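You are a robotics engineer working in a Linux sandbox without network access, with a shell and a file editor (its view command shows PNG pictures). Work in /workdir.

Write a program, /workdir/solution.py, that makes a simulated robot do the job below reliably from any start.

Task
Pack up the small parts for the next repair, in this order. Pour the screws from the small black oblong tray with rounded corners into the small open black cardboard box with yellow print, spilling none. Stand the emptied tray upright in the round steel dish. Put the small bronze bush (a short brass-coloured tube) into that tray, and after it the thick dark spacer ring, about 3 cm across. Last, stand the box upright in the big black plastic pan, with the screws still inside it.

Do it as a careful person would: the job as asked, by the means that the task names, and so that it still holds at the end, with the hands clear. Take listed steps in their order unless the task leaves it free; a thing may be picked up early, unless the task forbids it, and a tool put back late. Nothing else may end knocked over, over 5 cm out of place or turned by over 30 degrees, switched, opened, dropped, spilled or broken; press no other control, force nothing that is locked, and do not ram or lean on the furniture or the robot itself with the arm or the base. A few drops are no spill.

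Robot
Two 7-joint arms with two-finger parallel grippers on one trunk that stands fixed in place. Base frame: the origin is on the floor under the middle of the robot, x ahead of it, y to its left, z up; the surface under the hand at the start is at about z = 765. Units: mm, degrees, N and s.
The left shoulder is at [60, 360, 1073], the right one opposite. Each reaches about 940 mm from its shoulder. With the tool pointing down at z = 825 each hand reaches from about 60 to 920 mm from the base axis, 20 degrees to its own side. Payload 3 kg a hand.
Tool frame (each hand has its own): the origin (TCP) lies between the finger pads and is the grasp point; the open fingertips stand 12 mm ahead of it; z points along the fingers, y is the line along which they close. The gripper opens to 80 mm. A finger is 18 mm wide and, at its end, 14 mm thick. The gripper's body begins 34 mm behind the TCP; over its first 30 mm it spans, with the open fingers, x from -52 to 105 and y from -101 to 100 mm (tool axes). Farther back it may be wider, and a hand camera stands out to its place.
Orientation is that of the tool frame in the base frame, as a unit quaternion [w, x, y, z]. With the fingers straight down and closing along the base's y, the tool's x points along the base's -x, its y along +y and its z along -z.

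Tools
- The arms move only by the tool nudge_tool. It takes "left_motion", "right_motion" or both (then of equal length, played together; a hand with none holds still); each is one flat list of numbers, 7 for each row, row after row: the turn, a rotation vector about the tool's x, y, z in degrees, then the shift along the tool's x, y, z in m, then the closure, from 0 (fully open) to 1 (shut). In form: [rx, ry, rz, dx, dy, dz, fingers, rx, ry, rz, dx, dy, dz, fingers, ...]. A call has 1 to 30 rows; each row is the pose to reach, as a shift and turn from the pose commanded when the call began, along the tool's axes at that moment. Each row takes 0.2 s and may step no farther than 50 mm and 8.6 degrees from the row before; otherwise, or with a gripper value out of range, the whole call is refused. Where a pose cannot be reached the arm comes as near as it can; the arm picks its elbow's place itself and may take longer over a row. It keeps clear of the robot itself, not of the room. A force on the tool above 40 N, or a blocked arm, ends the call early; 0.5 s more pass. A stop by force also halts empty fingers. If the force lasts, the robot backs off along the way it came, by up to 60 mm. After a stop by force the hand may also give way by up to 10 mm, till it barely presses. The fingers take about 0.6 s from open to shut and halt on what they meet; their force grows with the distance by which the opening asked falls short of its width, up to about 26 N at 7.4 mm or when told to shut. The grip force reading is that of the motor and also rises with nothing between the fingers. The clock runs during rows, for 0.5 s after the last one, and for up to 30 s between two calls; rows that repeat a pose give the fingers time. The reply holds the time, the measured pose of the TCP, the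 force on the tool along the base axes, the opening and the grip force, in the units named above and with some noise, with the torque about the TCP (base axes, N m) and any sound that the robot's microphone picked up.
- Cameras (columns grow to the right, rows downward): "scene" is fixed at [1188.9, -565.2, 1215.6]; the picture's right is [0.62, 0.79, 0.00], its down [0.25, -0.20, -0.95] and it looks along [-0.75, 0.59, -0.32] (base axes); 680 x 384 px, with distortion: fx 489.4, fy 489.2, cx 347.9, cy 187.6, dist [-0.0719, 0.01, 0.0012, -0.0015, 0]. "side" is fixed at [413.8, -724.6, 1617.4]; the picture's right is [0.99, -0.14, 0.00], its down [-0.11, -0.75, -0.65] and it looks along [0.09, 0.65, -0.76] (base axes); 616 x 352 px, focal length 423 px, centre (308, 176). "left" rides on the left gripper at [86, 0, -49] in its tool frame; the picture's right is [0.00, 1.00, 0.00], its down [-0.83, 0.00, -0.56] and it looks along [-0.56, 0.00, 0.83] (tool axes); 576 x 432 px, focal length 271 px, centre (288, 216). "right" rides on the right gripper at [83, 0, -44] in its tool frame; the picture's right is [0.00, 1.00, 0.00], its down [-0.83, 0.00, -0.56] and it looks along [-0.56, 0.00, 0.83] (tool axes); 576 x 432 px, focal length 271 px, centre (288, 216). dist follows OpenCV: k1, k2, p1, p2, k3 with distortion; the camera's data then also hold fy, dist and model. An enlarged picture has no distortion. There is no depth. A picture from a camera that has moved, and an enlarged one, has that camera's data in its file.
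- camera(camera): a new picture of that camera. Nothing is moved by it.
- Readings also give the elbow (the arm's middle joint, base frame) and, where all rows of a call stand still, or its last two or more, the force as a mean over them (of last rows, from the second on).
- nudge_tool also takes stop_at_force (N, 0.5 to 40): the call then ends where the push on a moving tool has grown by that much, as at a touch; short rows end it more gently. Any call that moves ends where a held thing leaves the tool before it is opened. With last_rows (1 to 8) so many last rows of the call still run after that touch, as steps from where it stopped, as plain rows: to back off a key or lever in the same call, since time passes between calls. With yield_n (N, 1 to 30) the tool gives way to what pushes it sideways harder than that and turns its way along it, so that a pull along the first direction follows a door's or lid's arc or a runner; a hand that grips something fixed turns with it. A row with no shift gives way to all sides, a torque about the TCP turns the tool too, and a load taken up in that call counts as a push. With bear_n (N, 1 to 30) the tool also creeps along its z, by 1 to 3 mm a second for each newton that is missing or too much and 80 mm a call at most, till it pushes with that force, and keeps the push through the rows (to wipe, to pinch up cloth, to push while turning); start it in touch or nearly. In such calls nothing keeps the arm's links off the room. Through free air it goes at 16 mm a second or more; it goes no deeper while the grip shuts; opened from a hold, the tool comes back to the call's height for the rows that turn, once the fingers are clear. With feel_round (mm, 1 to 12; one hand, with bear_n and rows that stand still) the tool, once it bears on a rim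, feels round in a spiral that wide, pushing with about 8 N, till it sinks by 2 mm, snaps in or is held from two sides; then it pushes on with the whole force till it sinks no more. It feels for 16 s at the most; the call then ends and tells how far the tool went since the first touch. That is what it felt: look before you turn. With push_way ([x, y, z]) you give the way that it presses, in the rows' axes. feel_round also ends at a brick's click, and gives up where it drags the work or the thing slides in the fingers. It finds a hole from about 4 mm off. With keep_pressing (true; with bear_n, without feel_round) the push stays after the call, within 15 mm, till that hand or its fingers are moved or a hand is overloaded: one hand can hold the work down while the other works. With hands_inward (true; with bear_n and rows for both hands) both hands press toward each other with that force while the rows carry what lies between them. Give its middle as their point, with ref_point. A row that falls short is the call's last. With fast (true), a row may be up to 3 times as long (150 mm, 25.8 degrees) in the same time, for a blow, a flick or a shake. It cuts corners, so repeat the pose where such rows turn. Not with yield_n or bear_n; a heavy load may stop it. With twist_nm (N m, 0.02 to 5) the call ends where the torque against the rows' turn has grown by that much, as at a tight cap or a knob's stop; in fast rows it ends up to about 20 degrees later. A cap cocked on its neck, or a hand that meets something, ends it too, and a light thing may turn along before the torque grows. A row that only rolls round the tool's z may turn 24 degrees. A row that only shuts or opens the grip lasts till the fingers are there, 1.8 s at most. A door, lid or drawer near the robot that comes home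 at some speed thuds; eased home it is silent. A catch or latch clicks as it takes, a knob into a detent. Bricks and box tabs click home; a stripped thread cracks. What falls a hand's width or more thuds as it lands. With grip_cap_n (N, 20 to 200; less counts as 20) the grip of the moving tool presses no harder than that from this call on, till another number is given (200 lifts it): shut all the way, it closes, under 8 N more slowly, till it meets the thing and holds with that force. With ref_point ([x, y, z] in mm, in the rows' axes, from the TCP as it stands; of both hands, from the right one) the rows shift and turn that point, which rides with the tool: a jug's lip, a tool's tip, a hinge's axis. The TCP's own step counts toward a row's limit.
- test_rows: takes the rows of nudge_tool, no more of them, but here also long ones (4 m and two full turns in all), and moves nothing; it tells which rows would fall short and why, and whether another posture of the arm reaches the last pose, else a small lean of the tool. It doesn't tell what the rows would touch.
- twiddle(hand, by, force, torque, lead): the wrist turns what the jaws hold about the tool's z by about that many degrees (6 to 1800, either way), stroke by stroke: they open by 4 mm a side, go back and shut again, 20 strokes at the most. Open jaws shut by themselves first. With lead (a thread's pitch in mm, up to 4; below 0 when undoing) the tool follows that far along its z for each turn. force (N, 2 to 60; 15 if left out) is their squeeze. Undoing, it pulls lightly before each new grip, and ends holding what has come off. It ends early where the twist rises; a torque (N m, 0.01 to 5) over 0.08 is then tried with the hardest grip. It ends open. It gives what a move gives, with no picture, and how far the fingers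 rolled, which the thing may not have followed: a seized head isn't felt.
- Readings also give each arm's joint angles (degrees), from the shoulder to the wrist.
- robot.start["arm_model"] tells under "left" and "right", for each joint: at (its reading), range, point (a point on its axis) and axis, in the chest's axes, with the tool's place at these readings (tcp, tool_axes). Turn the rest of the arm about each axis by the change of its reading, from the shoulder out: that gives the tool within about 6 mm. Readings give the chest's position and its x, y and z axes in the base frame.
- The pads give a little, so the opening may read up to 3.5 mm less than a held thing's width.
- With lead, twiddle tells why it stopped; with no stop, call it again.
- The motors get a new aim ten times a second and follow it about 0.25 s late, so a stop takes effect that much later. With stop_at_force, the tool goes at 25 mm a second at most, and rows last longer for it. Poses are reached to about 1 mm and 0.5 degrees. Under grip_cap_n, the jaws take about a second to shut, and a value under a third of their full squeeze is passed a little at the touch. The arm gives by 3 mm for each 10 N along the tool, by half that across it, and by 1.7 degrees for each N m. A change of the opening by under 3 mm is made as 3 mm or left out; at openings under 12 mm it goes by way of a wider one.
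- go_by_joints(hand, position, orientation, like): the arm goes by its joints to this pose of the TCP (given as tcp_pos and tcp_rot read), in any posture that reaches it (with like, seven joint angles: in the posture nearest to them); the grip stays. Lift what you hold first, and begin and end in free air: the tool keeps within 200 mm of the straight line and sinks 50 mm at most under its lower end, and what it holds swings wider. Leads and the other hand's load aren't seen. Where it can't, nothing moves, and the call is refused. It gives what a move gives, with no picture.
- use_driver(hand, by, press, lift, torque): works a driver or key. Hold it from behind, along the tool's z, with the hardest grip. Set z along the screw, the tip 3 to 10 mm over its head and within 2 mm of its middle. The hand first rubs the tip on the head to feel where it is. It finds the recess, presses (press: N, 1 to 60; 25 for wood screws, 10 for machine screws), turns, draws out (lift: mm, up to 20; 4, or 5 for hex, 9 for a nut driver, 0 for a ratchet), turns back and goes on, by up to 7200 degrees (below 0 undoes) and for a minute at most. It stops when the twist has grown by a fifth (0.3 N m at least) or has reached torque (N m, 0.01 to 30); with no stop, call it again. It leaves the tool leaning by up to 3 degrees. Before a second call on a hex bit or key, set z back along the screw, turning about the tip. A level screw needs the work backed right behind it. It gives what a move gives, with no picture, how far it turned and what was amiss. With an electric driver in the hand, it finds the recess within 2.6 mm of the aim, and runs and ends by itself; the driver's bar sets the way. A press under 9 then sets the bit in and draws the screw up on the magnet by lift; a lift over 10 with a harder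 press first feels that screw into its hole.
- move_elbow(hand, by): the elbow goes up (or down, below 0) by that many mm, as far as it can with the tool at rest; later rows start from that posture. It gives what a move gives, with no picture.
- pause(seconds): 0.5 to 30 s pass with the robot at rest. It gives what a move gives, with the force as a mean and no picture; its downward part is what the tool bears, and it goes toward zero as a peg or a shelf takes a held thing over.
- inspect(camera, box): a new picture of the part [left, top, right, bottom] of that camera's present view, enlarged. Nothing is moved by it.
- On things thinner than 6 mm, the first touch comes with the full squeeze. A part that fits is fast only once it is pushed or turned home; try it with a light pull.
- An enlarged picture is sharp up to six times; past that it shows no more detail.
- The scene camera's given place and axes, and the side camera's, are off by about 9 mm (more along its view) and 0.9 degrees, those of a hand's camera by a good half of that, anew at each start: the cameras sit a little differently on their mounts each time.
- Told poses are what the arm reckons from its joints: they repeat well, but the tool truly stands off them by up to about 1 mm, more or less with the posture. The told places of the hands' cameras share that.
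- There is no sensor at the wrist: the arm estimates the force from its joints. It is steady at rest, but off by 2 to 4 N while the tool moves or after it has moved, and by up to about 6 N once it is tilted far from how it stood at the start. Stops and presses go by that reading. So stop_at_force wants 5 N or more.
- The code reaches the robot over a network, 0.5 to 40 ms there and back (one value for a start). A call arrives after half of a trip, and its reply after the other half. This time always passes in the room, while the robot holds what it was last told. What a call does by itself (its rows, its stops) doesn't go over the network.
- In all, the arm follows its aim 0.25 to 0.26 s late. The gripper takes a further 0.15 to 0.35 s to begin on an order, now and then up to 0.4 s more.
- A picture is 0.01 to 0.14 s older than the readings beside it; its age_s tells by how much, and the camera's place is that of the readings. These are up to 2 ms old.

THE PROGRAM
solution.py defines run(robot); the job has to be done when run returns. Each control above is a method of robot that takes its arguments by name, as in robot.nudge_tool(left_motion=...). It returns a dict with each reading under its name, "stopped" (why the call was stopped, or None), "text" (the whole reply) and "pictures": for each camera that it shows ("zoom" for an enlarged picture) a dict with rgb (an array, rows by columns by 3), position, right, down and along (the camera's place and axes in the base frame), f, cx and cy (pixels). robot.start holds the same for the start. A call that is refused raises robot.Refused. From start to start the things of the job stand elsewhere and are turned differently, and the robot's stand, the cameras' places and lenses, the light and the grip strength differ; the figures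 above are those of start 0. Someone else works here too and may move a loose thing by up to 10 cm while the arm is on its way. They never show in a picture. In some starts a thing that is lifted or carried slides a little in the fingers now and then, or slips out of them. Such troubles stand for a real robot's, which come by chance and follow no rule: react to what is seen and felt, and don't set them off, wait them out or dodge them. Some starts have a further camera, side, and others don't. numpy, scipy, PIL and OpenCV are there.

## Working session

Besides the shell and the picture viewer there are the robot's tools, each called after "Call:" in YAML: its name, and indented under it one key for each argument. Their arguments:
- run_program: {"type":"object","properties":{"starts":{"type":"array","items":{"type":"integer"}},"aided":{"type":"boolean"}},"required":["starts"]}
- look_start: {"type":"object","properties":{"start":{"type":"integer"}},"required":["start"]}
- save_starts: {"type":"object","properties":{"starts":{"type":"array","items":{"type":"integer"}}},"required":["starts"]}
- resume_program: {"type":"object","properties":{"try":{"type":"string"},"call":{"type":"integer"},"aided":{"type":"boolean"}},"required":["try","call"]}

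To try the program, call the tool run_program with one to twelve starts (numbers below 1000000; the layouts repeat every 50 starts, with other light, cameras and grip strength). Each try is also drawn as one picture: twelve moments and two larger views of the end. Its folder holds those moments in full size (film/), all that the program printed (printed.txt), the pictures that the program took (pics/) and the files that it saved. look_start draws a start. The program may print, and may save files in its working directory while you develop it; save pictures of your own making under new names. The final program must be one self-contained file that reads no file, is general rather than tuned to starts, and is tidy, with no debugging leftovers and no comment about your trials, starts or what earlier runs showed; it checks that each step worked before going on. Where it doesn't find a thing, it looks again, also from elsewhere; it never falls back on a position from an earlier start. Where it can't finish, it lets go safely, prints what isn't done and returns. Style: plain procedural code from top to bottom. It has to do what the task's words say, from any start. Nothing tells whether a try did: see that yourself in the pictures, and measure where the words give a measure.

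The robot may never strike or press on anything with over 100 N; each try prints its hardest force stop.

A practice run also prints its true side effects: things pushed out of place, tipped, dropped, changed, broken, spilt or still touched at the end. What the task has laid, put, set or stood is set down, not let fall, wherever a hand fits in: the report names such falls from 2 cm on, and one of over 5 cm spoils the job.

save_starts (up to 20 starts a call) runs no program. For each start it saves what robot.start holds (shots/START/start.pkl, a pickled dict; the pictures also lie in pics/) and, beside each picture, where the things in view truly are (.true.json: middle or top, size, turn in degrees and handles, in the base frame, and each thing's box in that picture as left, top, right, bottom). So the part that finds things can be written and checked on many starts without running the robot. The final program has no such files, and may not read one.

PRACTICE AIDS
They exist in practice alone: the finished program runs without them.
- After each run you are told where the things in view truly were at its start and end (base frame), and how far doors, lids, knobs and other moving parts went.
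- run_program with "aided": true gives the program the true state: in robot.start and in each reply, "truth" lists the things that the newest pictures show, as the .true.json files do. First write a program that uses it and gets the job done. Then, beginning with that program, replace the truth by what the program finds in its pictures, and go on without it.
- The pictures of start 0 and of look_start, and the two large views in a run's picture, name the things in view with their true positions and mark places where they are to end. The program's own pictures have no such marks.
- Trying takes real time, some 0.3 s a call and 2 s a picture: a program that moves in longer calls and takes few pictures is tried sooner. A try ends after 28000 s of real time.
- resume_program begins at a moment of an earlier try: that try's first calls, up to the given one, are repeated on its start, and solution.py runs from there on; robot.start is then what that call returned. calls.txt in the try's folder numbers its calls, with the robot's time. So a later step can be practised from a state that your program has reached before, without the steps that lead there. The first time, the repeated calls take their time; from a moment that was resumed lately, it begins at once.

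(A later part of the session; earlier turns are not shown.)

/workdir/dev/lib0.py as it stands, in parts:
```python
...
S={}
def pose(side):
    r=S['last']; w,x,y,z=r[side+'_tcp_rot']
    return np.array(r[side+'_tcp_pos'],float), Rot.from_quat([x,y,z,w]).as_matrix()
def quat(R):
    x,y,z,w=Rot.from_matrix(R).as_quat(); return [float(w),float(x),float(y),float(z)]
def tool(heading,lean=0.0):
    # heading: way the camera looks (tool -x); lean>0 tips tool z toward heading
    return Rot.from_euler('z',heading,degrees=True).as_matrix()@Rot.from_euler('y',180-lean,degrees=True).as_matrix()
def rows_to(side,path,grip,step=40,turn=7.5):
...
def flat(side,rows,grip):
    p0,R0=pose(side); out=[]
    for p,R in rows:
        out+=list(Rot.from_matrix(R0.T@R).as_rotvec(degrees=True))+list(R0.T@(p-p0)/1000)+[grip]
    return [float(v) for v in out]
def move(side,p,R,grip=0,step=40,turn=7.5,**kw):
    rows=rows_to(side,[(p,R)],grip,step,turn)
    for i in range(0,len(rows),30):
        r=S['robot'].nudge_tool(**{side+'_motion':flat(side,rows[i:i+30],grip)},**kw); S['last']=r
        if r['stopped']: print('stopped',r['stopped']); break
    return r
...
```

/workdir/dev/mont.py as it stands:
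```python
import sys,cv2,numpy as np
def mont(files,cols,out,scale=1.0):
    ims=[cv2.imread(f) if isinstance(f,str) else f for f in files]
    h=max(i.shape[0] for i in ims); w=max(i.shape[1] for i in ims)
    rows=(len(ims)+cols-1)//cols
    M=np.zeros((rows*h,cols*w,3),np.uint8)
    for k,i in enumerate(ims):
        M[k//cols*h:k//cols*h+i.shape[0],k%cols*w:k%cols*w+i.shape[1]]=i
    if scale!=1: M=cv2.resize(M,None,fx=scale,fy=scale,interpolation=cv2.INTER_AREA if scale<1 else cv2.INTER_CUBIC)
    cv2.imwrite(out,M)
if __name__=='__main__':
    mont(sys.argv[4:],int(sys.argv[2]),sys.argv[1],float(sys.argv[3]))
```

Call:
run_program:
  starts: [0]
  aided: true

```text
start 0: the program ran to its end; ended at 24 s after 41 calls; force stops 0; side effects: none; picture: runs/004_start0/film.png
truly, at the start (base frame, mm): screw tray middle [850.0, 124.0, 776.0], turned -28.0 degrees; box of wood screws middle [341.0, 22.0, 786.0], turned 1.0 degrees; screw middle [825.0, 142.0, 772.0], turned 76.0 degrees; screw middle [858.0, 130.0, 772.0], turned 146.0 degrees; steel parts dish middle [365.0, 174.0, 781.0], turned 0.0 degrees; bronze bush middle [248.0, 171.0, 769.0], turned -121.0 degrees; spacer ring middle [343.0, 337.0, 766.0], turned -99.0 degrees; drain pan middle [333.0, -271.0, 789.0], turned 67.0 degrees; compressor shaft middle [576.0, 354.0, 878.0], turned to -0.0 degrees (shut 0.0, open 360.0); compressor middle [580.0, 361.0, 820.0], turned -90.0 degrees; socket wrench middle [534.0, 250.0, 768.0], turned 4.0 degrees; screwdriver middle [670.0, -51.0, 778.0], turned 17.0 degrees; cold chisel middle [629.0, 283.0, 770.0], turned 1.0 degrees; hook pick middle [597.0, 219.0, 769.0], turned -32.0 degrees; long nose pliers handle middle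 [682.0, -78.0, 770.0], turned to 0.0 degrees (shut 0.0, open 32.0); long nose pliers middle [695.0, -91.0, 770.0], turned 14.0 degrees
truly, at the end (base frame, mm): screw tray middle [850.0, 124.0, 776.0], turned -28.0 degrees; box of wood screws middle [341.0, 22.0, 786.0], turned 1.0 degrees; screw middle [825.0, 142.0, 772.0], turned 76.0 degrees; screw middle [858.0, 130.0, 772.0], turned 146.0 degrees; steel parts dish middle [365.0, 174.0, 781.0], turned 0.0 degrees; bronze bush middle [248.0, 171.0, 769.0], turned -121.0 degrees; spacer ring middle [343.0, 337.0, 766.0], turned -99.0 degrees; drain pan middle [333.0, -271.0, 789.0], turned 67.0 degrees; compressor shaft middle [576.0, 354.0, 878.0], turned to -0.0 degrees (shut 0.0, open 360.0); compressor middle [580.0, 361.0, 820.0], turned -90.0 degrees; socket wrench middle [534.0, 250.0, 768.0], turned 4.0 degrees; cold chisel middle [629.0, 283.0, 770.0], turned 1.0 degrees; hook pick middle [597.0, 219.0, 769.0], turned -32.0 degrees; 8 mm spanner middle [661.0, 224.0, 767.0], turned 147.0 degrees; extension bar middle [614.0, 94.0, 770.0], turned -164.0 degrees; short socket middle [715.0, 261.0, 776.0], turned 5.0 degrees
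truly, parts that move: compressor shaft turns from 0 (shut) to 360 (open) degrees: -0 at the start, -0 to -0 on the way, -0 at the end; long nose pliers handle turns from 0 (shut) to 32 (open) degrees: 0 at the start, 0 to 0 on the way, 0 at the end; puller left jaw turns from -8 (shut) to 30 (open) degrees: -0 at the start, -0 to -0 on the way, -0 at the end; puller screw turns from 0 (shut) to 360 (open) degrees: -0 at the start, -0 to -0 on the way, -0 at the end; puller tip slides from -50 (shut) to 20 (open) mm: -0 at the start, -0 to -0 on the way, -0 at the end; straight circlip pliers handle turns from 0 (shut) to 32 (open) degrees: 0 at the start, 0 to 0 on the way, 0 at the end
290.2, 'cy': 195.0, 'age_s': 0.022, 'rgb': (432, 576, 3)}
2.22 times; it has an f, cx and cy of its own
{'position': array([ 367.5,   21.1, 1020.1]), 'right': array([ 5.4e-03,  1.0e+00, -5.0e-04]), 'down': array([ 1.    , -0.0054,  0.0045]), 'along': array([ 4.5e-03, -5.0e-04, -1.0e+00]), 'f': 600.1, 'cx': 288.0, 'cy': 288.0, 'age_s': 0.019, 'rgb': (432, 576, 3)}
1.92 times; it has an f, cx and cy of its own
{'position': array([ 301. ,  174.5, 1005.9]), 'right': array([-0.0064,  1.    , -0.0021]), 'down': array([0.9704, 0.0067, 0.2412]), 'along': array([ 2.413e-01, -5.000e-04, -9.705e-01]), 'f': 520.1, 'cx': 289.9, 'cy': 199.7, 'age_s': 0.047, 'rgb': (432, 576, 3)}
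1.92 times; it has an f, cx and cy of its own
{'position': array([ 392.1,  173.8, 1020. ]), 'right': array([1.3e-03, 1.0e+00, 2.0e-04]), 'down': array([ 1.    , -0.0013,  0.0027]), 'along': array([ 2.7e-03,  2.0e-04, -1.0e+00]), 'f': 520.1, 'cx': 288.0, 'cy': 276.5, 'age_s': 0.036, 'rgb': (432, 576, 3)}
7.20 times; it has an f, cx and cy of its own
{'position': array([ 183.6,  171.6, 1005.4]), 'right': array([-3.0e-04,  1.0e+00,  2.5e-03]), 'down': array([ 9.679e-01, -3.000e-04,  2.514e-01]), 'along': array([ 0.2515,  0.0025, -0.9679]), 'f': 1950.5, 'cx': 302.4, 'cy': 194.4, 'age_s': 0.03, 'rgb': (432, 576, 3)}
7.20 times; it has an f, cx and cy of its own
{'position': array([ 275.3,  170.7, 1020.4]), 'right': array([ 9.0e-04,  1.0e+00, -1.2e-03]), 'down': array([ 1.0e+00, -9.0e-04, -5.4e-03]), 'along': array([-0.0054, -0.0012, -1.    ]), 'f': 1950.5, 'cx': 288.0, 'cy': 424.8, 'age_s': 0.026, 'rgb': (432, 576, 3)}
5.76 times; it has an f, cx and cy of its own
{'position': array([ 278.5,  336.8, 1006.4]), 'right': array([-0.003 ,  1.    , -0.0022]), 'down': array([0.9684, 0.0034, 0.2493]), 'along': array([ 0.2493, -0.0014, -0.9684]), 'f': 1560.4, 'cx': 288.0, 'cy': 201.6, 'age_s': 0.03, 'rgb': (432, 576, 3)}
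5.76 times; it has an f, cx and cy of its own
{'position': array([ 369.1,  336.5, 1019.9]), 'right': array([-0.0017,  1.    ,  0.0019]), 'down': array([1.    , 0.0017, 0.0062]), 'along': array([ 0.0062,  0.0019, -1.    ]), 'f': 1560.4, 'cx': 293.8, 'cy': 385.9, 'age_s': 0.019, 'rgb': (432, 576, 3)}
1.60 times; it has an f, cx and cy of its own
{'position': array([ 355.7, -271.6, 1083.2]), 'right': array([-0.0013,  1.    , -0.0026]), 'down': array([1.    , 0.0013, 0.0079]), 'along': array([ 0.0079, -0.0025, -1.    ]), 'f': 433.4, 'cx': 286.4, 'cy': 254.4, 'age_s': 0.034, 'rgb': (432, 576, 3)}
```

```bash
cd /workdir; ls runs/004_start0 runs/004_start0/pics; cut -c1-400 runs/004_start0/printed.txt | head -40; cat runs/004_start0/calls.txt | cut -c1-200| head -20
```

```text
runs/004_start0:
calls.txt
film
film.png
pics
printed.txt
solution.py

runs/004_start0/pics:
000_left.json
000_left.png
000_right.json
000_right.png
000_scene.json
000_scene.png
000_side.json
000_side.png
003_left.json
003_left.png
004_zoom.json
004_zoom.png
007_left.json
007_left.png
008_zoom.json
008_zoom.png
010_left.json
010_left.png
011_zoom.json
011_zoom.png
015_left.json
015_left.png
016_zoom.json
016_zoom.png
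018_left.json
018_left.png
019_zoom.json
019_zoom.png
021_left.json
021_left.png
022_zoom.json
022_zoom.png
024_left.json
024_left.png
025_zoom.json
025_zoom.png
028_left.json
028_left.png
029_zoom.json
029_zoom.png
031_left.json
031_left.png
032_zoom.json
032_zoom.png
034_left.json
034_left.png
035_zoom.json
035_zoom.png
037_left.json
037_left.png
038_zoom.json
038_zoom.png
042_right.json
042_right.png
043_zoom.json
043_zoom.png
044_scene.json
044_scene.png
045_side.json
045_side.png
<class 'list'> [{'name': 'screw tray', 'centre': [850.0, 124.0, 776.0], 'size': [94.0, 46.0, 22.0], 'yaw': -28.0, 'tilt': 0, 'foot_top_z': [765.0, 787.0]}, {'name': 'box of wood screws', 'centre': [341.0, 22.0, 786.0], 'size': [112.0, 72.0, 52.0], 'yaw': 1.0, 'tilt': 0, 'foot_top_z': [760.0, 812.0]}, {'name': 'screw', 'centre': [825.0, 142.0, 772.0], 'size': [15.0, 9.0, 8.0], 'yaw': 76.0, 'tilt': 
dict_keys(['stopped', 'text', 'clock', 'left_tcp_pos', 'left_tcp_rot', 'left_force', 'left_moment', 'left_opening', 'left_finger_force', 'left_joint angles', 'left_elbow', 'right_tcp_pos', 'right_tcp_rot', 'right_force', 'right_moment', 'right_opening', 'right_finger_force', 'right_joint angles', 'right_elbow', "right joints allow a turn about the tool's z of", 'chest position', 'chest axes', 'tru
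clock: 2.4
left_tcp_pos: [466.3, 281.6, 1097.8]
left_tcp_rot: [0.0, 0.0, 1.0, 0.0]
left_force: [0.6, 0.4, -0.4]
left_moment: [-0.15, 0.02, 0.12]
left_opening: 79.9
left_finger_force: 0.1
left_joint angles: [4.4, -24.8, 6.0, 139.9, 2.8, 64.8, 8.6]
left_elbow: [2.0, 356.2, 1394.1]
right_tcp_pos: [449.8, -349.5, 1129.9]
right_tcp_rot: [0.001, -0.001, 1.0, 0.001]
right_force: [2.5, 1.4, -0.9]
right_moment: [-0.16, 0.25, -0.03]
right_opening: 79.9
right_finger_force: 0.0
right_joint angles: [9.8, -30.5, -7.2, 139.8, -3.8, 70.5, 4.8]
right_elbow: [-27.1, -386.1, 1386.9]
right joints allow a turn about the tool's z of: [170.0, -270.0]
chest position: [0.2, 0.2, 1072.9]
chest axes: [[1.0, -0.0001, -0.0001], [0.0001, 1.0, -0.0002], [0.0001, 0.0002, 1.0]]
[]
2.88 times; it has an f, cx and cy of its own
{'position': array([ 684. ,  209.1, 1010.7]), 'right': array([ 0.467 ,  0.8842, -0.0013]), 'down': array([ 0.7318, -0.3857,  0.5619]), 'along': array([ 0.4964, -0.2634, -0.8272]), 'f': 780.2, 'cx': 282.2, 'cy': 158.4, 'age_s': 0.033, 'rgb': (432, 576, 3)}
2.40 times; it has an f, cx and cy of its own
{'position': array([694.7, 206.3, 930.3]), 'right': array([4.741e-01, 8.805e-01, 5.000e-04]), 'down': array([ 0.7273, -0.3919,  0.5635]), 'along': array([ 0.4964, -0.2667, -0.8262]), 'f': 650.2, 'cx': 285.6, 'cy': 50.4, 'age_s': 0.045, 'rgb': (432, 576, 3)}
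2.88 times; it has an f, cx and cy of its own
{'position': array([715.5, 194.9, 955.8]), 'right': array([4.651e-01, 8.853e-01, 4.000e-04]), 'down': array([ 0.5791, -0.3047,  0.7562]), 'along': array([ 0.6695, -0.3514, -0.6544]), 'f': 780.2, 'cx': 290.9, 'cy': 339.8, 'age_s': 0.04, 'rgb': (432, 576, 3)}
2.22 times; it has an f, cx and cy of its own
{'position': array([ 277.1,   21.6, 1008.3]), 'right': array([-1.e-04,  1.e+00,  7.e-04]), 'down': array([0.9702, 0.    , 0.2424]), 'along': array([ 2.424e-01,  8.000e-04, -9.702e-01]), 'f': 600.1, 'cx': 290.2, 'cy': 195.0, 'age_s': 0.022, 'rgb': (432, 576, 3)}
2.22 times; it has an f, cx and cy of its own
{'position': array([ 367.5,   21.1, 1020.1]), 'right': array([ 5.4e-03,  1.0e+00, -5.0e-04]), 'down': array([ 1.    , -0.0054,  0.0045]), 'along': array([ 4.5e-03, -5.0e-04, -1.0e+00]), 'f': 600.1, 'cx': 288.0, 'cy': 288.0, 'age_s': 0.019, 'rgb': (432, 576, 3)}
1.92 times; it has an f, cx and cy of its own
{'position': array([ 301. ,  174.5, 1005.9]), 'right': array([-0.0064,  1.    , -0.0021]), 'down': array([0.9704, 0.0067, 0.2412]), 'along': array([ 2.413e-01, -5.000e-04, -9.705e-01]), 'f': 520.1, 'cx': 289.9, 'cy': 199.7, 'age_s': 0.047, 'rgb': (432, 576, 3)}
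1.92 times; it has an f, cx and cy of its own
{'position': array([ 392.1,  173.8, 1020. ]), 'right': array([1.3e-03, 1.0e+00, 2.0e-04]), 'down': array([ 1.    , -0.0013,  0.0027]), 'along': array([ 2.7e-03,  2.0e-04, -1.0e+00]), 'f': 520.1, 'cx': 288.0, 'cy': 276.5, 'age_s': 0.036, 'rgb': (432, 576, 3)}
7.20 times; it has an f, cx and cy of its own
{'position': array([ 183.6,  171.6, 1005.4]), 'right': array([-3.0e-04,  1.0e+00,  2.5e-03]), 'down': array([ 9.679e-01, -3.000e-04,  2.514e-01]), 'along': array([ 0.2515,  0.0025, -0.9679]), 'f': 1950.5, 'cx': 302.4, 'cy': 194.4, 'age_s': 0.03, 'rgb': (432, 576, 3)}
7.20 times; it has an f, cx and cy of its own
1 2.4 s nudge_tool
2 4.7 s nudge_tool
3 4.7 s camera
4 4.8 s inspect
5 6.0 s nudge_tool
6 6.1 s camera
7 6.1 s inspect
8 7.2 s nudge_tool
9 7.3 s camera
10 7.3 s inspect
11 9.1 s nudge_tool
12 11.5 s nudge_tool
13 11.5 s camera
14 11.5 s inspect
15 12.5 s nudge_tool
16 12.5 s camera
17 12.5 s inspect
18 13.9 s nudge_tool
19 13.9 s camera
20 13.9 s inspect
```

```bash
cd /workdir; P=runs/004_start0/pics; python3 dev/mont.py /tmp/a.png 2 1 $P/{004_zoom,007_left,008_zoom,011_zoom}.png; python3 dev/mont.py /tmp/b.png 3 0.85 $P/{016,019,022,025,029,032,035,038,043}_zoom.png
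```

```text
(no output)
```

View /tmp/a.png

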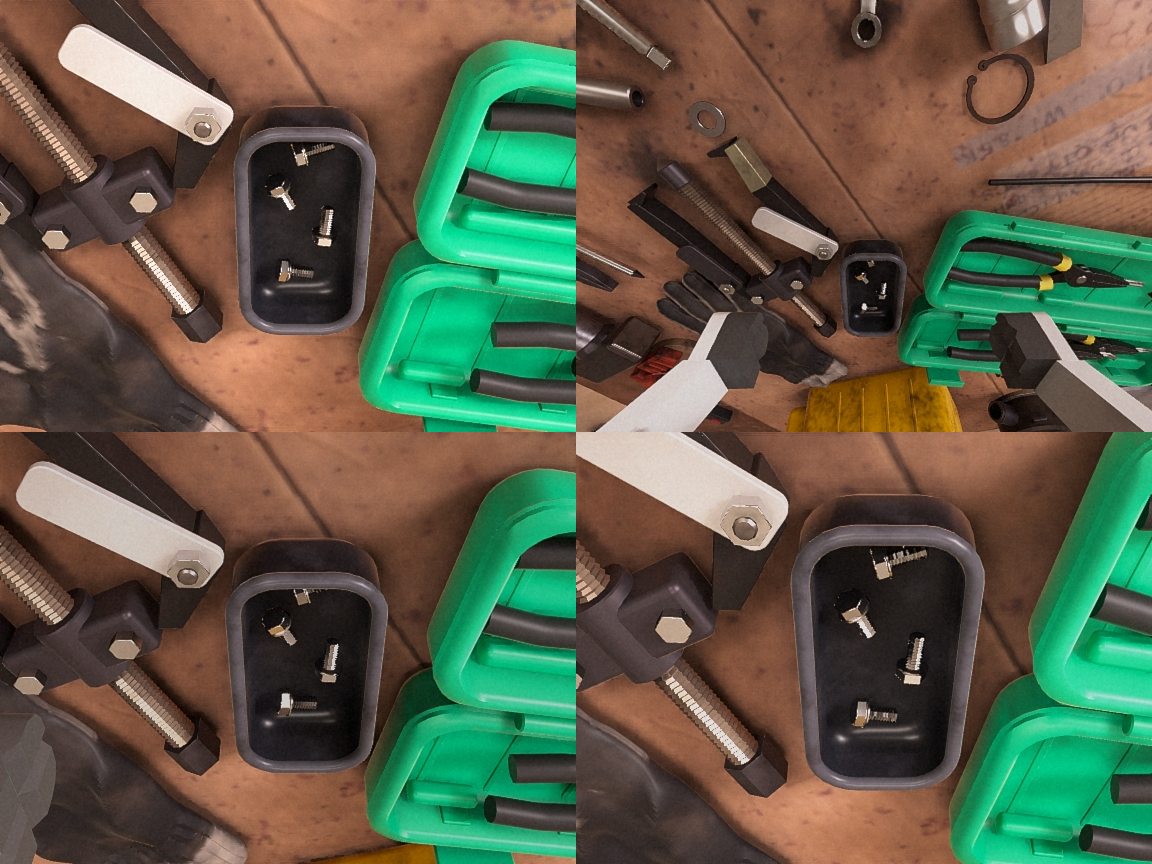

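View /tmp/b.png

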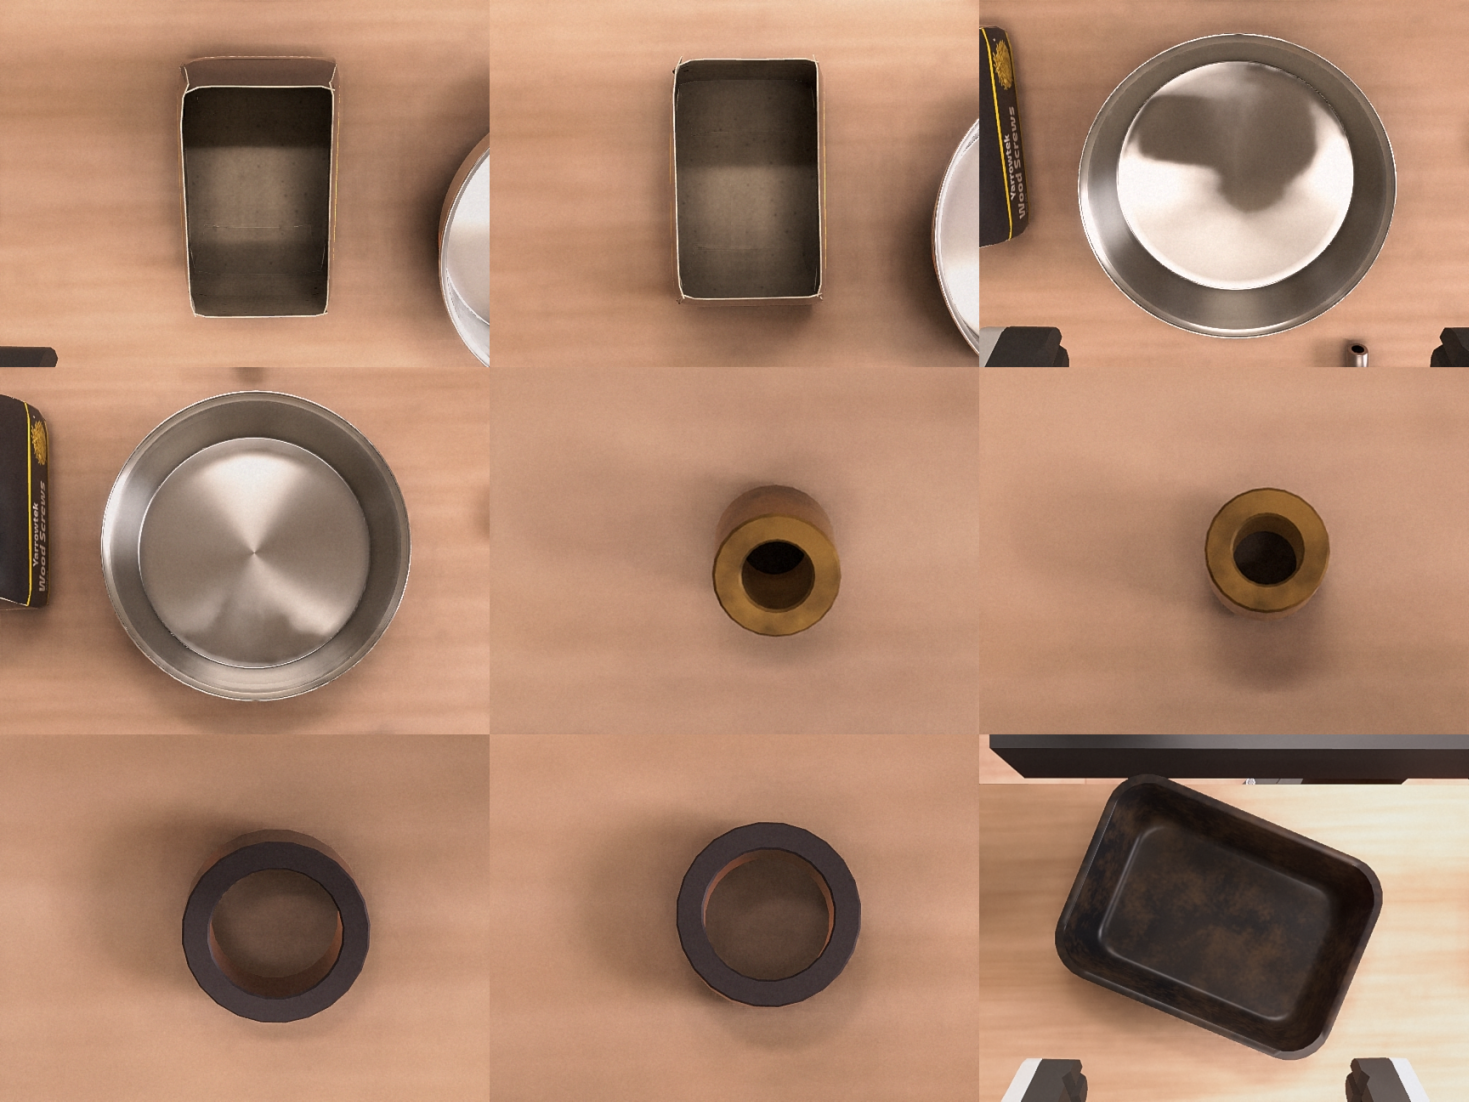

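```bash
cd /workdir; cat > dev/vis.py <<'E'
import numpy as np, cv2, json
def load(stem):
    d=json.load(open(stem+'.json')); d={k:(np.array(v,float) if isinstance(v,list) else v) for k,v in d.items()}
    d['rgb']=cv2.imread(stem+'.png')[:,:,::-1].copy(); return d
def proj(P,X):
    d=np.asarray(X,float)-P['position']; w=d@P['along']
    return np.stack([P['cx']+P['f']*(d@P['right'])/w,P['cy']+P['f']*(d@P['down'])/w],-1)
def ortho(P,c,z,yaw,hw,hh,res):
    a=np.radians(yaw); ex=np.array([np.cos(a),np.sin(a),0]); ey=np.array([-np.sin(a),np.cos(a),0])
    u,v=np.meshgrid(np.arange(-hw,hw,res),np.arange(-hh,hh,res))
    X=np.array([c[0],c[1],z])+u[...,None]*ex-v[...,None]*ey
    uv=(proj(P,X)-0.5).astype(np.float32)
    return cv2.remap(P['rgb'],uv[...,0],uv[...,1],cv2.INTER_LINEAR)
def grid(im,hw,hh,res,step=10):
    im=np.ascontiguousarray(im[:,:,::-1]); o=im.copy()
    for x in np.arange(-(hw//step)*step,hw,step):
        u=int(round((x+hw)/res)); cv2.line(o,(u,0),(u,im.shape[0]),(255,255,0) if x else (0,0,255),1); cv2.putText(im,str(int(x)),(u+2,10),0,.35,(255,255,255))
    for y in np.arange(-(hh//step)*step,hh,step):
        v=int(round((hh-y)/res)); cv2.line(o,(0,v),(im.shape[1],v),(255,255,0) if y else (0,0,255),1); cv2.putText(im,str(int(y)),(2,v-2),0,.35,(255,255,255))
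    return cv2.addWeighted(im,.75,o,.25,0)
E
python3 - <<'E'
import sys; sys.path.insert(0,'dev')
from vis import *; from mont import mont
R='runs/004_start0/pics/'
ims=[grid(ortho(load(R+n),[850,124],z,-28,90,60,.25),90,60,.25) for n,z in (('004_zoom',787),('011_zoom',787),('004_zoom',765),('008_zoom',787))]
mont(ims,2,'/tmp/a.png')
ims=[grid(ortho(load(R+n),c,z,0,h,h,h/220),h,h,h/220) for n,c,z,h in (('019_zoom',[341,22],812,70),('025_zoom',[365,174],802,90),('025_zoom',[365,174],762,90),('038_zoom',[343,337],772,30),('032_zoom',[248,171],778,20),('016_zoom',[341,22],812,70))]
mont(ims,3,'/tmp/b.png')
E
```

```text
(no output)
```

View /tmp/a.png

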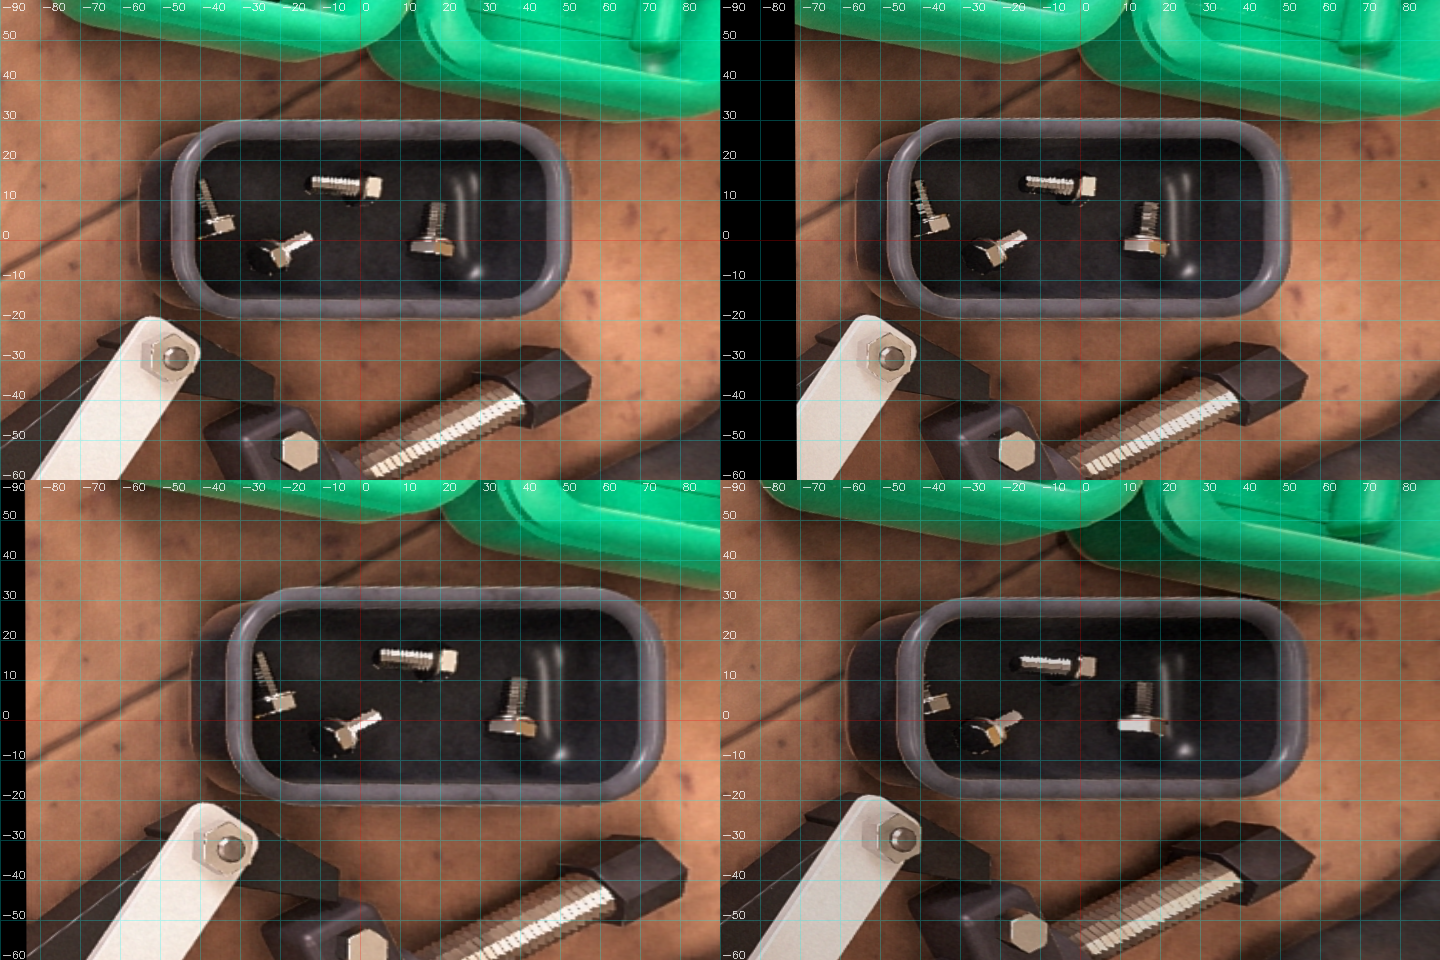

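View /tmp/b.png

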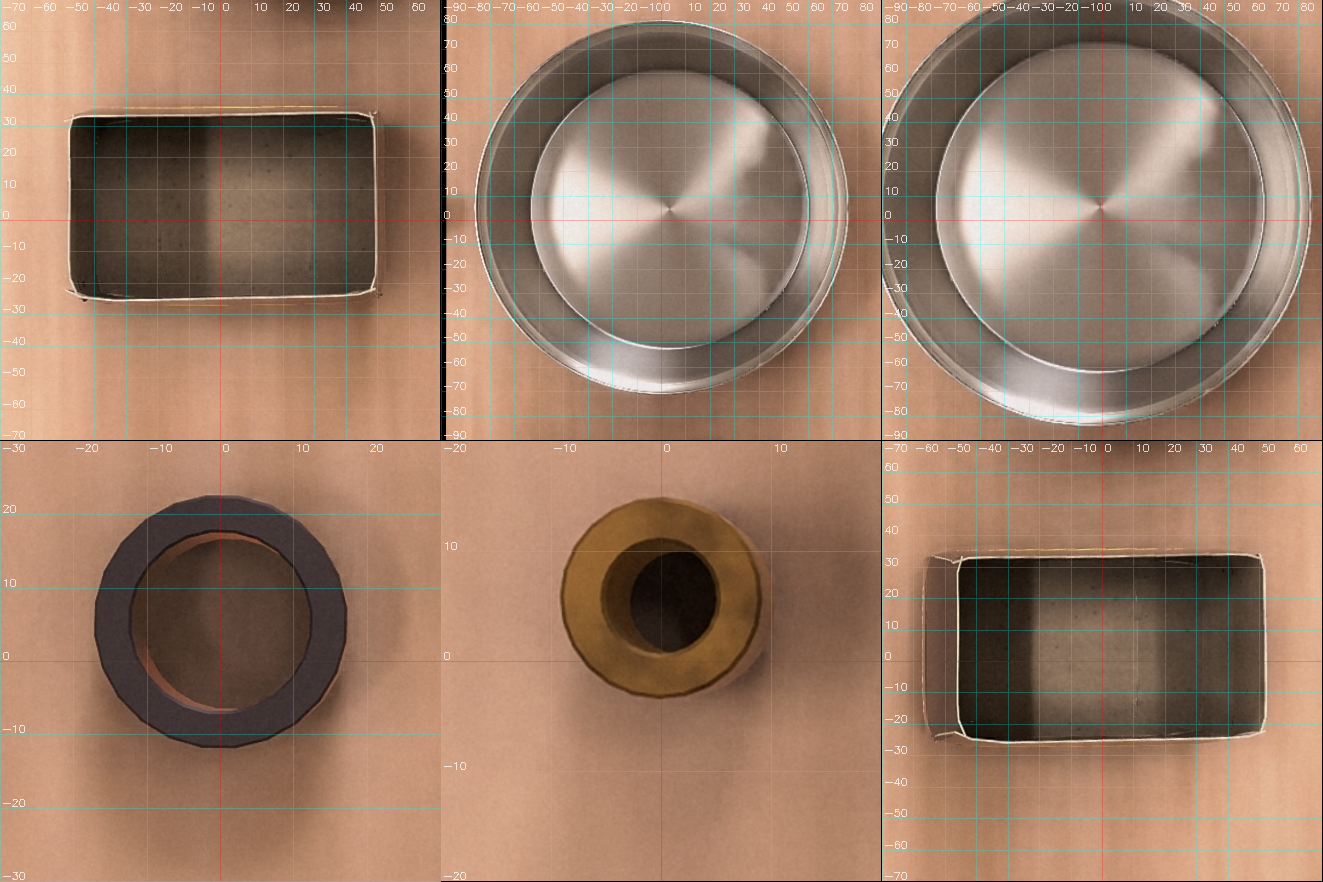

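```bash
cd /workdir; cat dev/lib0.py > solution.py; cat >> solution.py <<'E'
def run(robot):
    S['robot']=robot; S['last']=robot.start
    def shot(side,c=None,half=48):
        r=robot.camera(camera=side); P=r['pictures'][side]
        if c is not None:
            d=np.array(c)-P['position']; u=P['cx']+P['f']*d@P['right']/(d@P['along']); v=P['cy']+P['f']*d@P['down']/(d@P['along'])
            z=robot.inspect(camera=side,box=[int(u-half),int(v-half*.75),int(u+half),int(v+half*.75)])
    move('right',[450,-300,1080],tool(90,0))
    move('left',[450,250,1050],tool(0))
    move('right',[450,-250,1130],tool(90,56))
    print(pose('right'))
    shot('right',[450,250,1100],90)
    shot('right',[450,250,1050],45)
    move('left',[450,250,1050],tool(90))
    shot('right',[450,250,1100],90)
    shot('right',[450,250,1050],45)
    move('left',[450,250,1050],tool(90),1.0)
    robot.pause(seconds=1)
    shot('right',[450,250,1050],45)
    shot('left')
    move('right',[450,-300,1080],tool(0,0))
    # reach tests
    r=robot.go_by_joints(hand='left',position=[700,150,950],orientation=quat(tool(152,-40)));S['last']=r
    print(r['text'])
    shot('left')
    for p in ([850,20,793],[876,11,793],[885,5,793],[895,0,793]):
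      for lean in (-30,-40,-50):
        rows=rows_to('left',[(p,tool(152,lean))],0)
        t=robot.test_rows(left_motion=flat('left',rows,0)); print(p,lean,t['text'])
    print(t)
E
```

```text
(no output)
```

Call:
run_program:
  starts: [0]

```text
start 0: the program ran to its end; ended at 19 s after 32 calls; force stops 0; side effects: none; picture: runs/005_start0/film.png
truly, at the start (base frame, mm): screw tray middle [850.0, 124.0, 776.0], turned -28.0 degrees; box of wood screws middle [341.0, 22.0, 786.0], turned 1.0 degrees; screw middle [825.0, 142.0, 772.0], turned 76.0 degrees; screw middle [858.0, 130.0, 772.0], turned 146.0 degrees; steel parts dish middle [365.0, 174.0, 781.0], turned 0.0 degrees; bronze bush middle [248.0, 171.0, 769.0], turned -121.0 degrees; spacer ring middle [343.0, 337.0, 766.0], turned -99.0 degrees; drain pan middle [333.0, -271.0, 789.0], turned 67.0 degrees; compressor shaft middle [576.0, 354.0, 878.0], turned to -0.0 degrees (shut 0.0, open 360.0); compressor middle [580.0, 361.0, 820.0], turned -90.0 degrees; socket wrench middle [534.0, 250.0, 768.0], turned 4.0 degrees; screwdriver middle [670.0, -51.0, 778.0], turned 17.0 degrees; cold chisel middle [629.0, 283.0, 770.0], turned 1.0 degrees; hook pick middle [597.0, 219.0, 769.0], turned -32.0 degrees; long nose pliers handle middle [682.0, -78.0, 770.0], turned to 0.0 degrees (shut 0.0, open 32.0); long nose pliers middle [695.0, -91.0, 770.0], turned 14.0 degrees
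truly, at the end (base frame, mm): screw tray middle [850.0, 124.0, 776.0], turned -28.0 degrees; box of wood screws middle [341.0, 22.0, 786.0], turned 1.0 degrees; screw middle [825.0, 142.0, 772.0], turned 76.0 degrees; screw middle [838.0, 122.0, 772.0], turned -4.0 degrees; screw middle [858.0, 130.0, 772.0], turned 146.0 degrees; screw middle [874.0, 109.0, 772.0], turned 46.0 degrees; steel parts dish middle [365.0, 174.0, 781.0], turned 0.0 degrees; bronze bush middle [248.0, 171.0, 769.0], turned -121.0 degrees; spacer ring middle [343.0, 337.0, 766.0], turned -99.0 degrees; drain pan middle [333.0, -271.0, 789.0], turned 67.0 degrees; thrust washer middle [688.0, 102.0, 766.0], turned -90.0 degrees; puller left jaw middle [765.0, 108.0, 773.0], turned to -0.0 degrees (shut -8.0, open 30.0); puller tip middle [703.0, 65.0, 774.0], slid to -0.0 (shut -50.0, open 20.0); 8 mm spanner middle [661.0, 224.0, 767.0], turned 147.0 degrees; short socket middle [715.0, 261.0, 776.0], turned 5.0 degrees; deep socket middle [642.0, 55.0, 773.0], turned -129.0 degrees
truly, parts that move: compressor shaft turns from 0 (shut) to 360 (open) degrees: -0 at the start, -0 to -0 on the way, -0 at the end; long nose pliers handle turns from 0 (shut) to 32 (open) degrees: 0 at the start, 0 to 0 on the way, 0 at the end; puller left jaw turns from -8 (shut) to 30 (open) degrees: -0 at the start, -0 to -0 on the way, -0 at the end; puller tip slides from -50 (shut) to 20 (open) mm: -0 at the start, -0 to -0 on the way, -0 at the end
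w 4: joint 7 at its end (1 is at the shoulder); short by 17.0 mm and 1.0 degrees; another posture of the arm reaches the last pose)
[850, 20, 793] -40 left hand would fall short: row 6, 7 (row 6: joint 7 at its end (1 is at the shoulder); short by 19.0 mm and 0.0 degrees; another posture of the arm reaches the last pose)
[850, 20, 793] -50 every row is in reach
[876, 11, 793] -30 left hand would fall short: row 4, 5, 6, 7 (row 4: joint 7 at its end (1 is at the shoulder); short by 32.0 mm and 1.0 degrees; no clear posture reaches the last pose from here)
[876, 11, 793] -40 left hand would fall short: row 5, 6, 7 (row 5: joint 7 at its end (1 is at the shoulder); short by 15.0 mm and 0.0 degrees; another posture of the arm reaches the last pose)
[876, 11, 793] -50 left hand would fall short: row 7 (row 7: joint 7 at its end (1 is at the shoulder); short by 21.0 mm and 1.0 degrees; another posture of the arm reaches the last pose)
[885, 5, 793] -30 left hand would fall short: row 4, 5, 6, 7, 8 (row 4: joint 7 at its end (1 is at the shoulder); short by 18.0 mm and 1.0 degrees; no clear posture reaches the last pose from here)
[885, 5, 793] -40 left hand would fall short: row 6, 7, 8 (row 6: joint 7 at its end (1 is at the shoulder); short by 34.0 mm and 0.0 degrees; another posture of the arm reaches the last pose)
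[885, 5, 793] -50 left hand would fall short: row 8 (row 8: joint 7 at its end (1 is at the shoulder); short by 36.0 mm and 1.0 degrees; another posture of the arm reaches the last pose)
[895, 0, 793] -30 left hand would fall short: row 4, 5, 6, 7, 8 (row 4: joint 7 at its end (1 is at the shoulder); short by 19.0 mm and 1.0 degrees; no clear posture reaches the last pose from here)
[895, 0, 793] -40 left hand would fall short: row 5, 6, 7, 8 (row 5: joint 7 at its end (1 is at the shoulder); short by 9.0 mm and 0.0 degrees; no clear posture reaches the last pose from here)
[895, 0, 793] -50 left hand would fall short: row 7, 8 (row 7: joint 7 at its end (1 is at the shoulder); short by 16.0 mm and 0.0 degrees; no clear posture reaches the last pose from here)
{'stopped': None, 'text': 'left hand would fall short: row 7, 8 (row 7: joint 7 at its end (1 is at the shoulder); short by 16.0 mm and 0.0 degrees; no clear posture reaches the last pose from here)', 'left hand would fall short': 'row 7, 8 (row 7: joint 7 at its end (1 is at the shoulder); short by 16.0 mm and 0.0 degrees; no clear posture reaches the last pose from here)', 'pictures': {}}
```

```bash
cd /workdir; P=runs/005_start0/pics; ls $P | grep png | tr '\n' ' '; head -24 runs/005_start0/printed.txt | cut -c1-200; python3 dev/mont.py /tmp/a.png 3 0.85 $P/*zoom.png $P/0[1-9]*left.png
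```

```text
000_left.png 000_right.png 000_scene.png 000_side.png 005_right.png 006_zoom.png 007_right.png 008_zoom.png 010_right.png 011_zoom.png 012_right.png 013_zoom.png 017_right.png 018_zoom.png 019_left.png 023_left.png (array([ 450.6, -249.8, 1129.9]), array([[ 3.16017165e-03, -9.99995004e-01, -6.59409828e-05],
       [-5.66103338e-01, -1.84335020e-03,  8.24332223e-01],
       [-8.24328226e-01, -2.56770191e-03, -5.66106335e-01]]))
clock: 18.3
left_tcp_pos: [699.8, 150.3, 950.0]
left_tcp_rot: [0.085, 0.912, -0.226, 0.333]
left_force: [0.1, 1.2, 0.9]
left_moment: [0.07, -0.19, -0.01]
left_opening: 0.0
left_finger_force: 20.2
left_joint angles: [49.9, 26.1, -28.1, 114.6, 85.7, 11.6, 99.6]
left_elbow: [222.0, 229.1, 1324.9]
right_tcp_pos: [449.3, -299.9, 1079.7]
right_tcp_rot: [-0.002, 0.003, 1.0, 0.002]
right_force: [1.1, 0.9, -1.3]
right_moment: [-0.22, 0.15, -0.19]
right_opening: 79.9
right_finger_force: 0.0
right_joint angles: [-5.6, -28.1, 13.2, 144.9, 7.2, 63.0, 3.1]
right_elbow: [-16.0, -333.9, 1390.0]
chest position: [0.1, 0.0, 1072.9]
chest axes: [[1.0, -0.0001, 0.0], [0.0001, 1.0, 0.0], [0.0, 0.0, 1.0]]
[850, 20, 793] -30 left hand would fall short: row 4, 5, 6, 7 (row 4: joint 7 at its end (1 is at the shoulder); short by 17.0 mm and 1.0 degrees; another posture of the arm reaches the last pose)
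[850, 20, 793] -40 left hand would fall short: row 6, 7 (row 6: joint 7 at its end (1 is at the shoulder); short by 19.0 mm and 0.0 degrees; another posture of the arm reaches the last pose)
```

View /tmp/a.png

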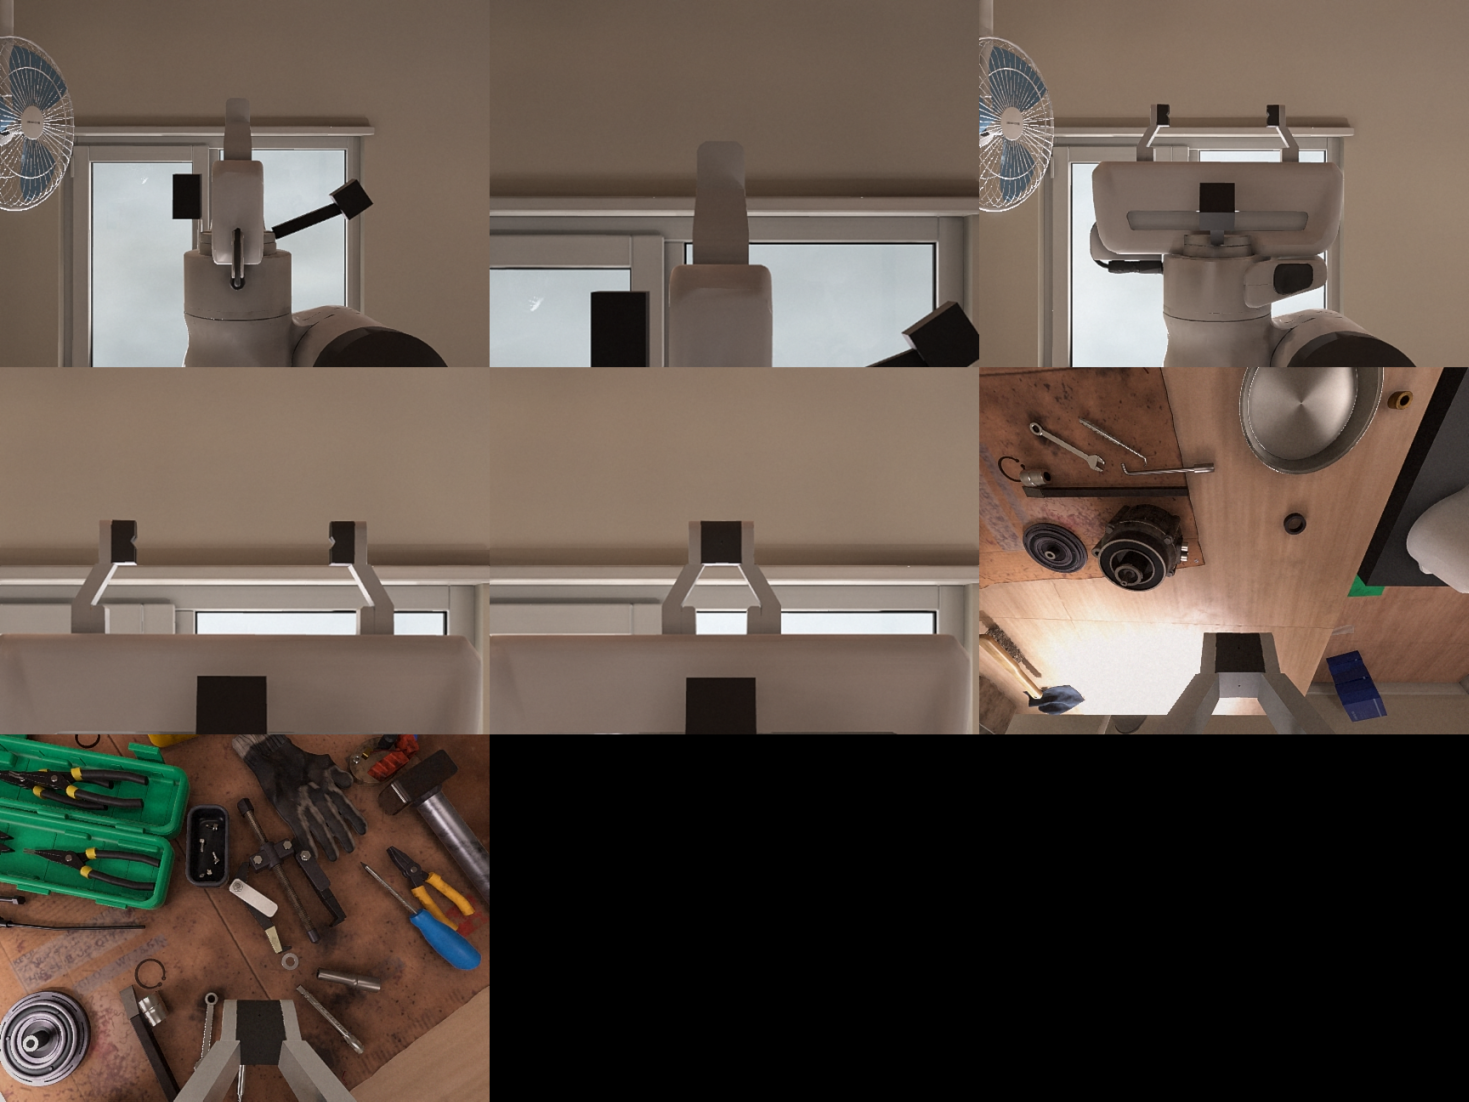

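```bash
cd /workdir; python3 - <<'E'
import sys; sys.path.insert(0,'dev')
from vis import *; from mont import mont
R='runs/005_start0/pics/'
def side(P,y,hw,hh,res,zc):
    u,v=np.meshgrid(np.arange(-hw,hw,res),np.arange(-hh,hh,res))
    X=np.stack([450+u,y+0*u,zc-v],-1)
    uv=(proj(P,X)-.5).astype(np.float32)
    return grid(cv2.convertScaleAbs(cv2.remap(P['rgb'],uv[...,0],uv[...,1],cv2.INTER_LINEAR),alpha=1.5),hw,hh,res)
mont([side(load(R+'006_zoom'),250,130,100,.36,1130),side(load(R+'011_zoom'),250,130,100,.36,1130),side(load(R+'008_zoom'),200,65,50,.18,1080),side(load(R+'013_zoom'),241,65,50,.18,1080)],2,'/tmp/a.png')
E
```

```text
(no output)
```

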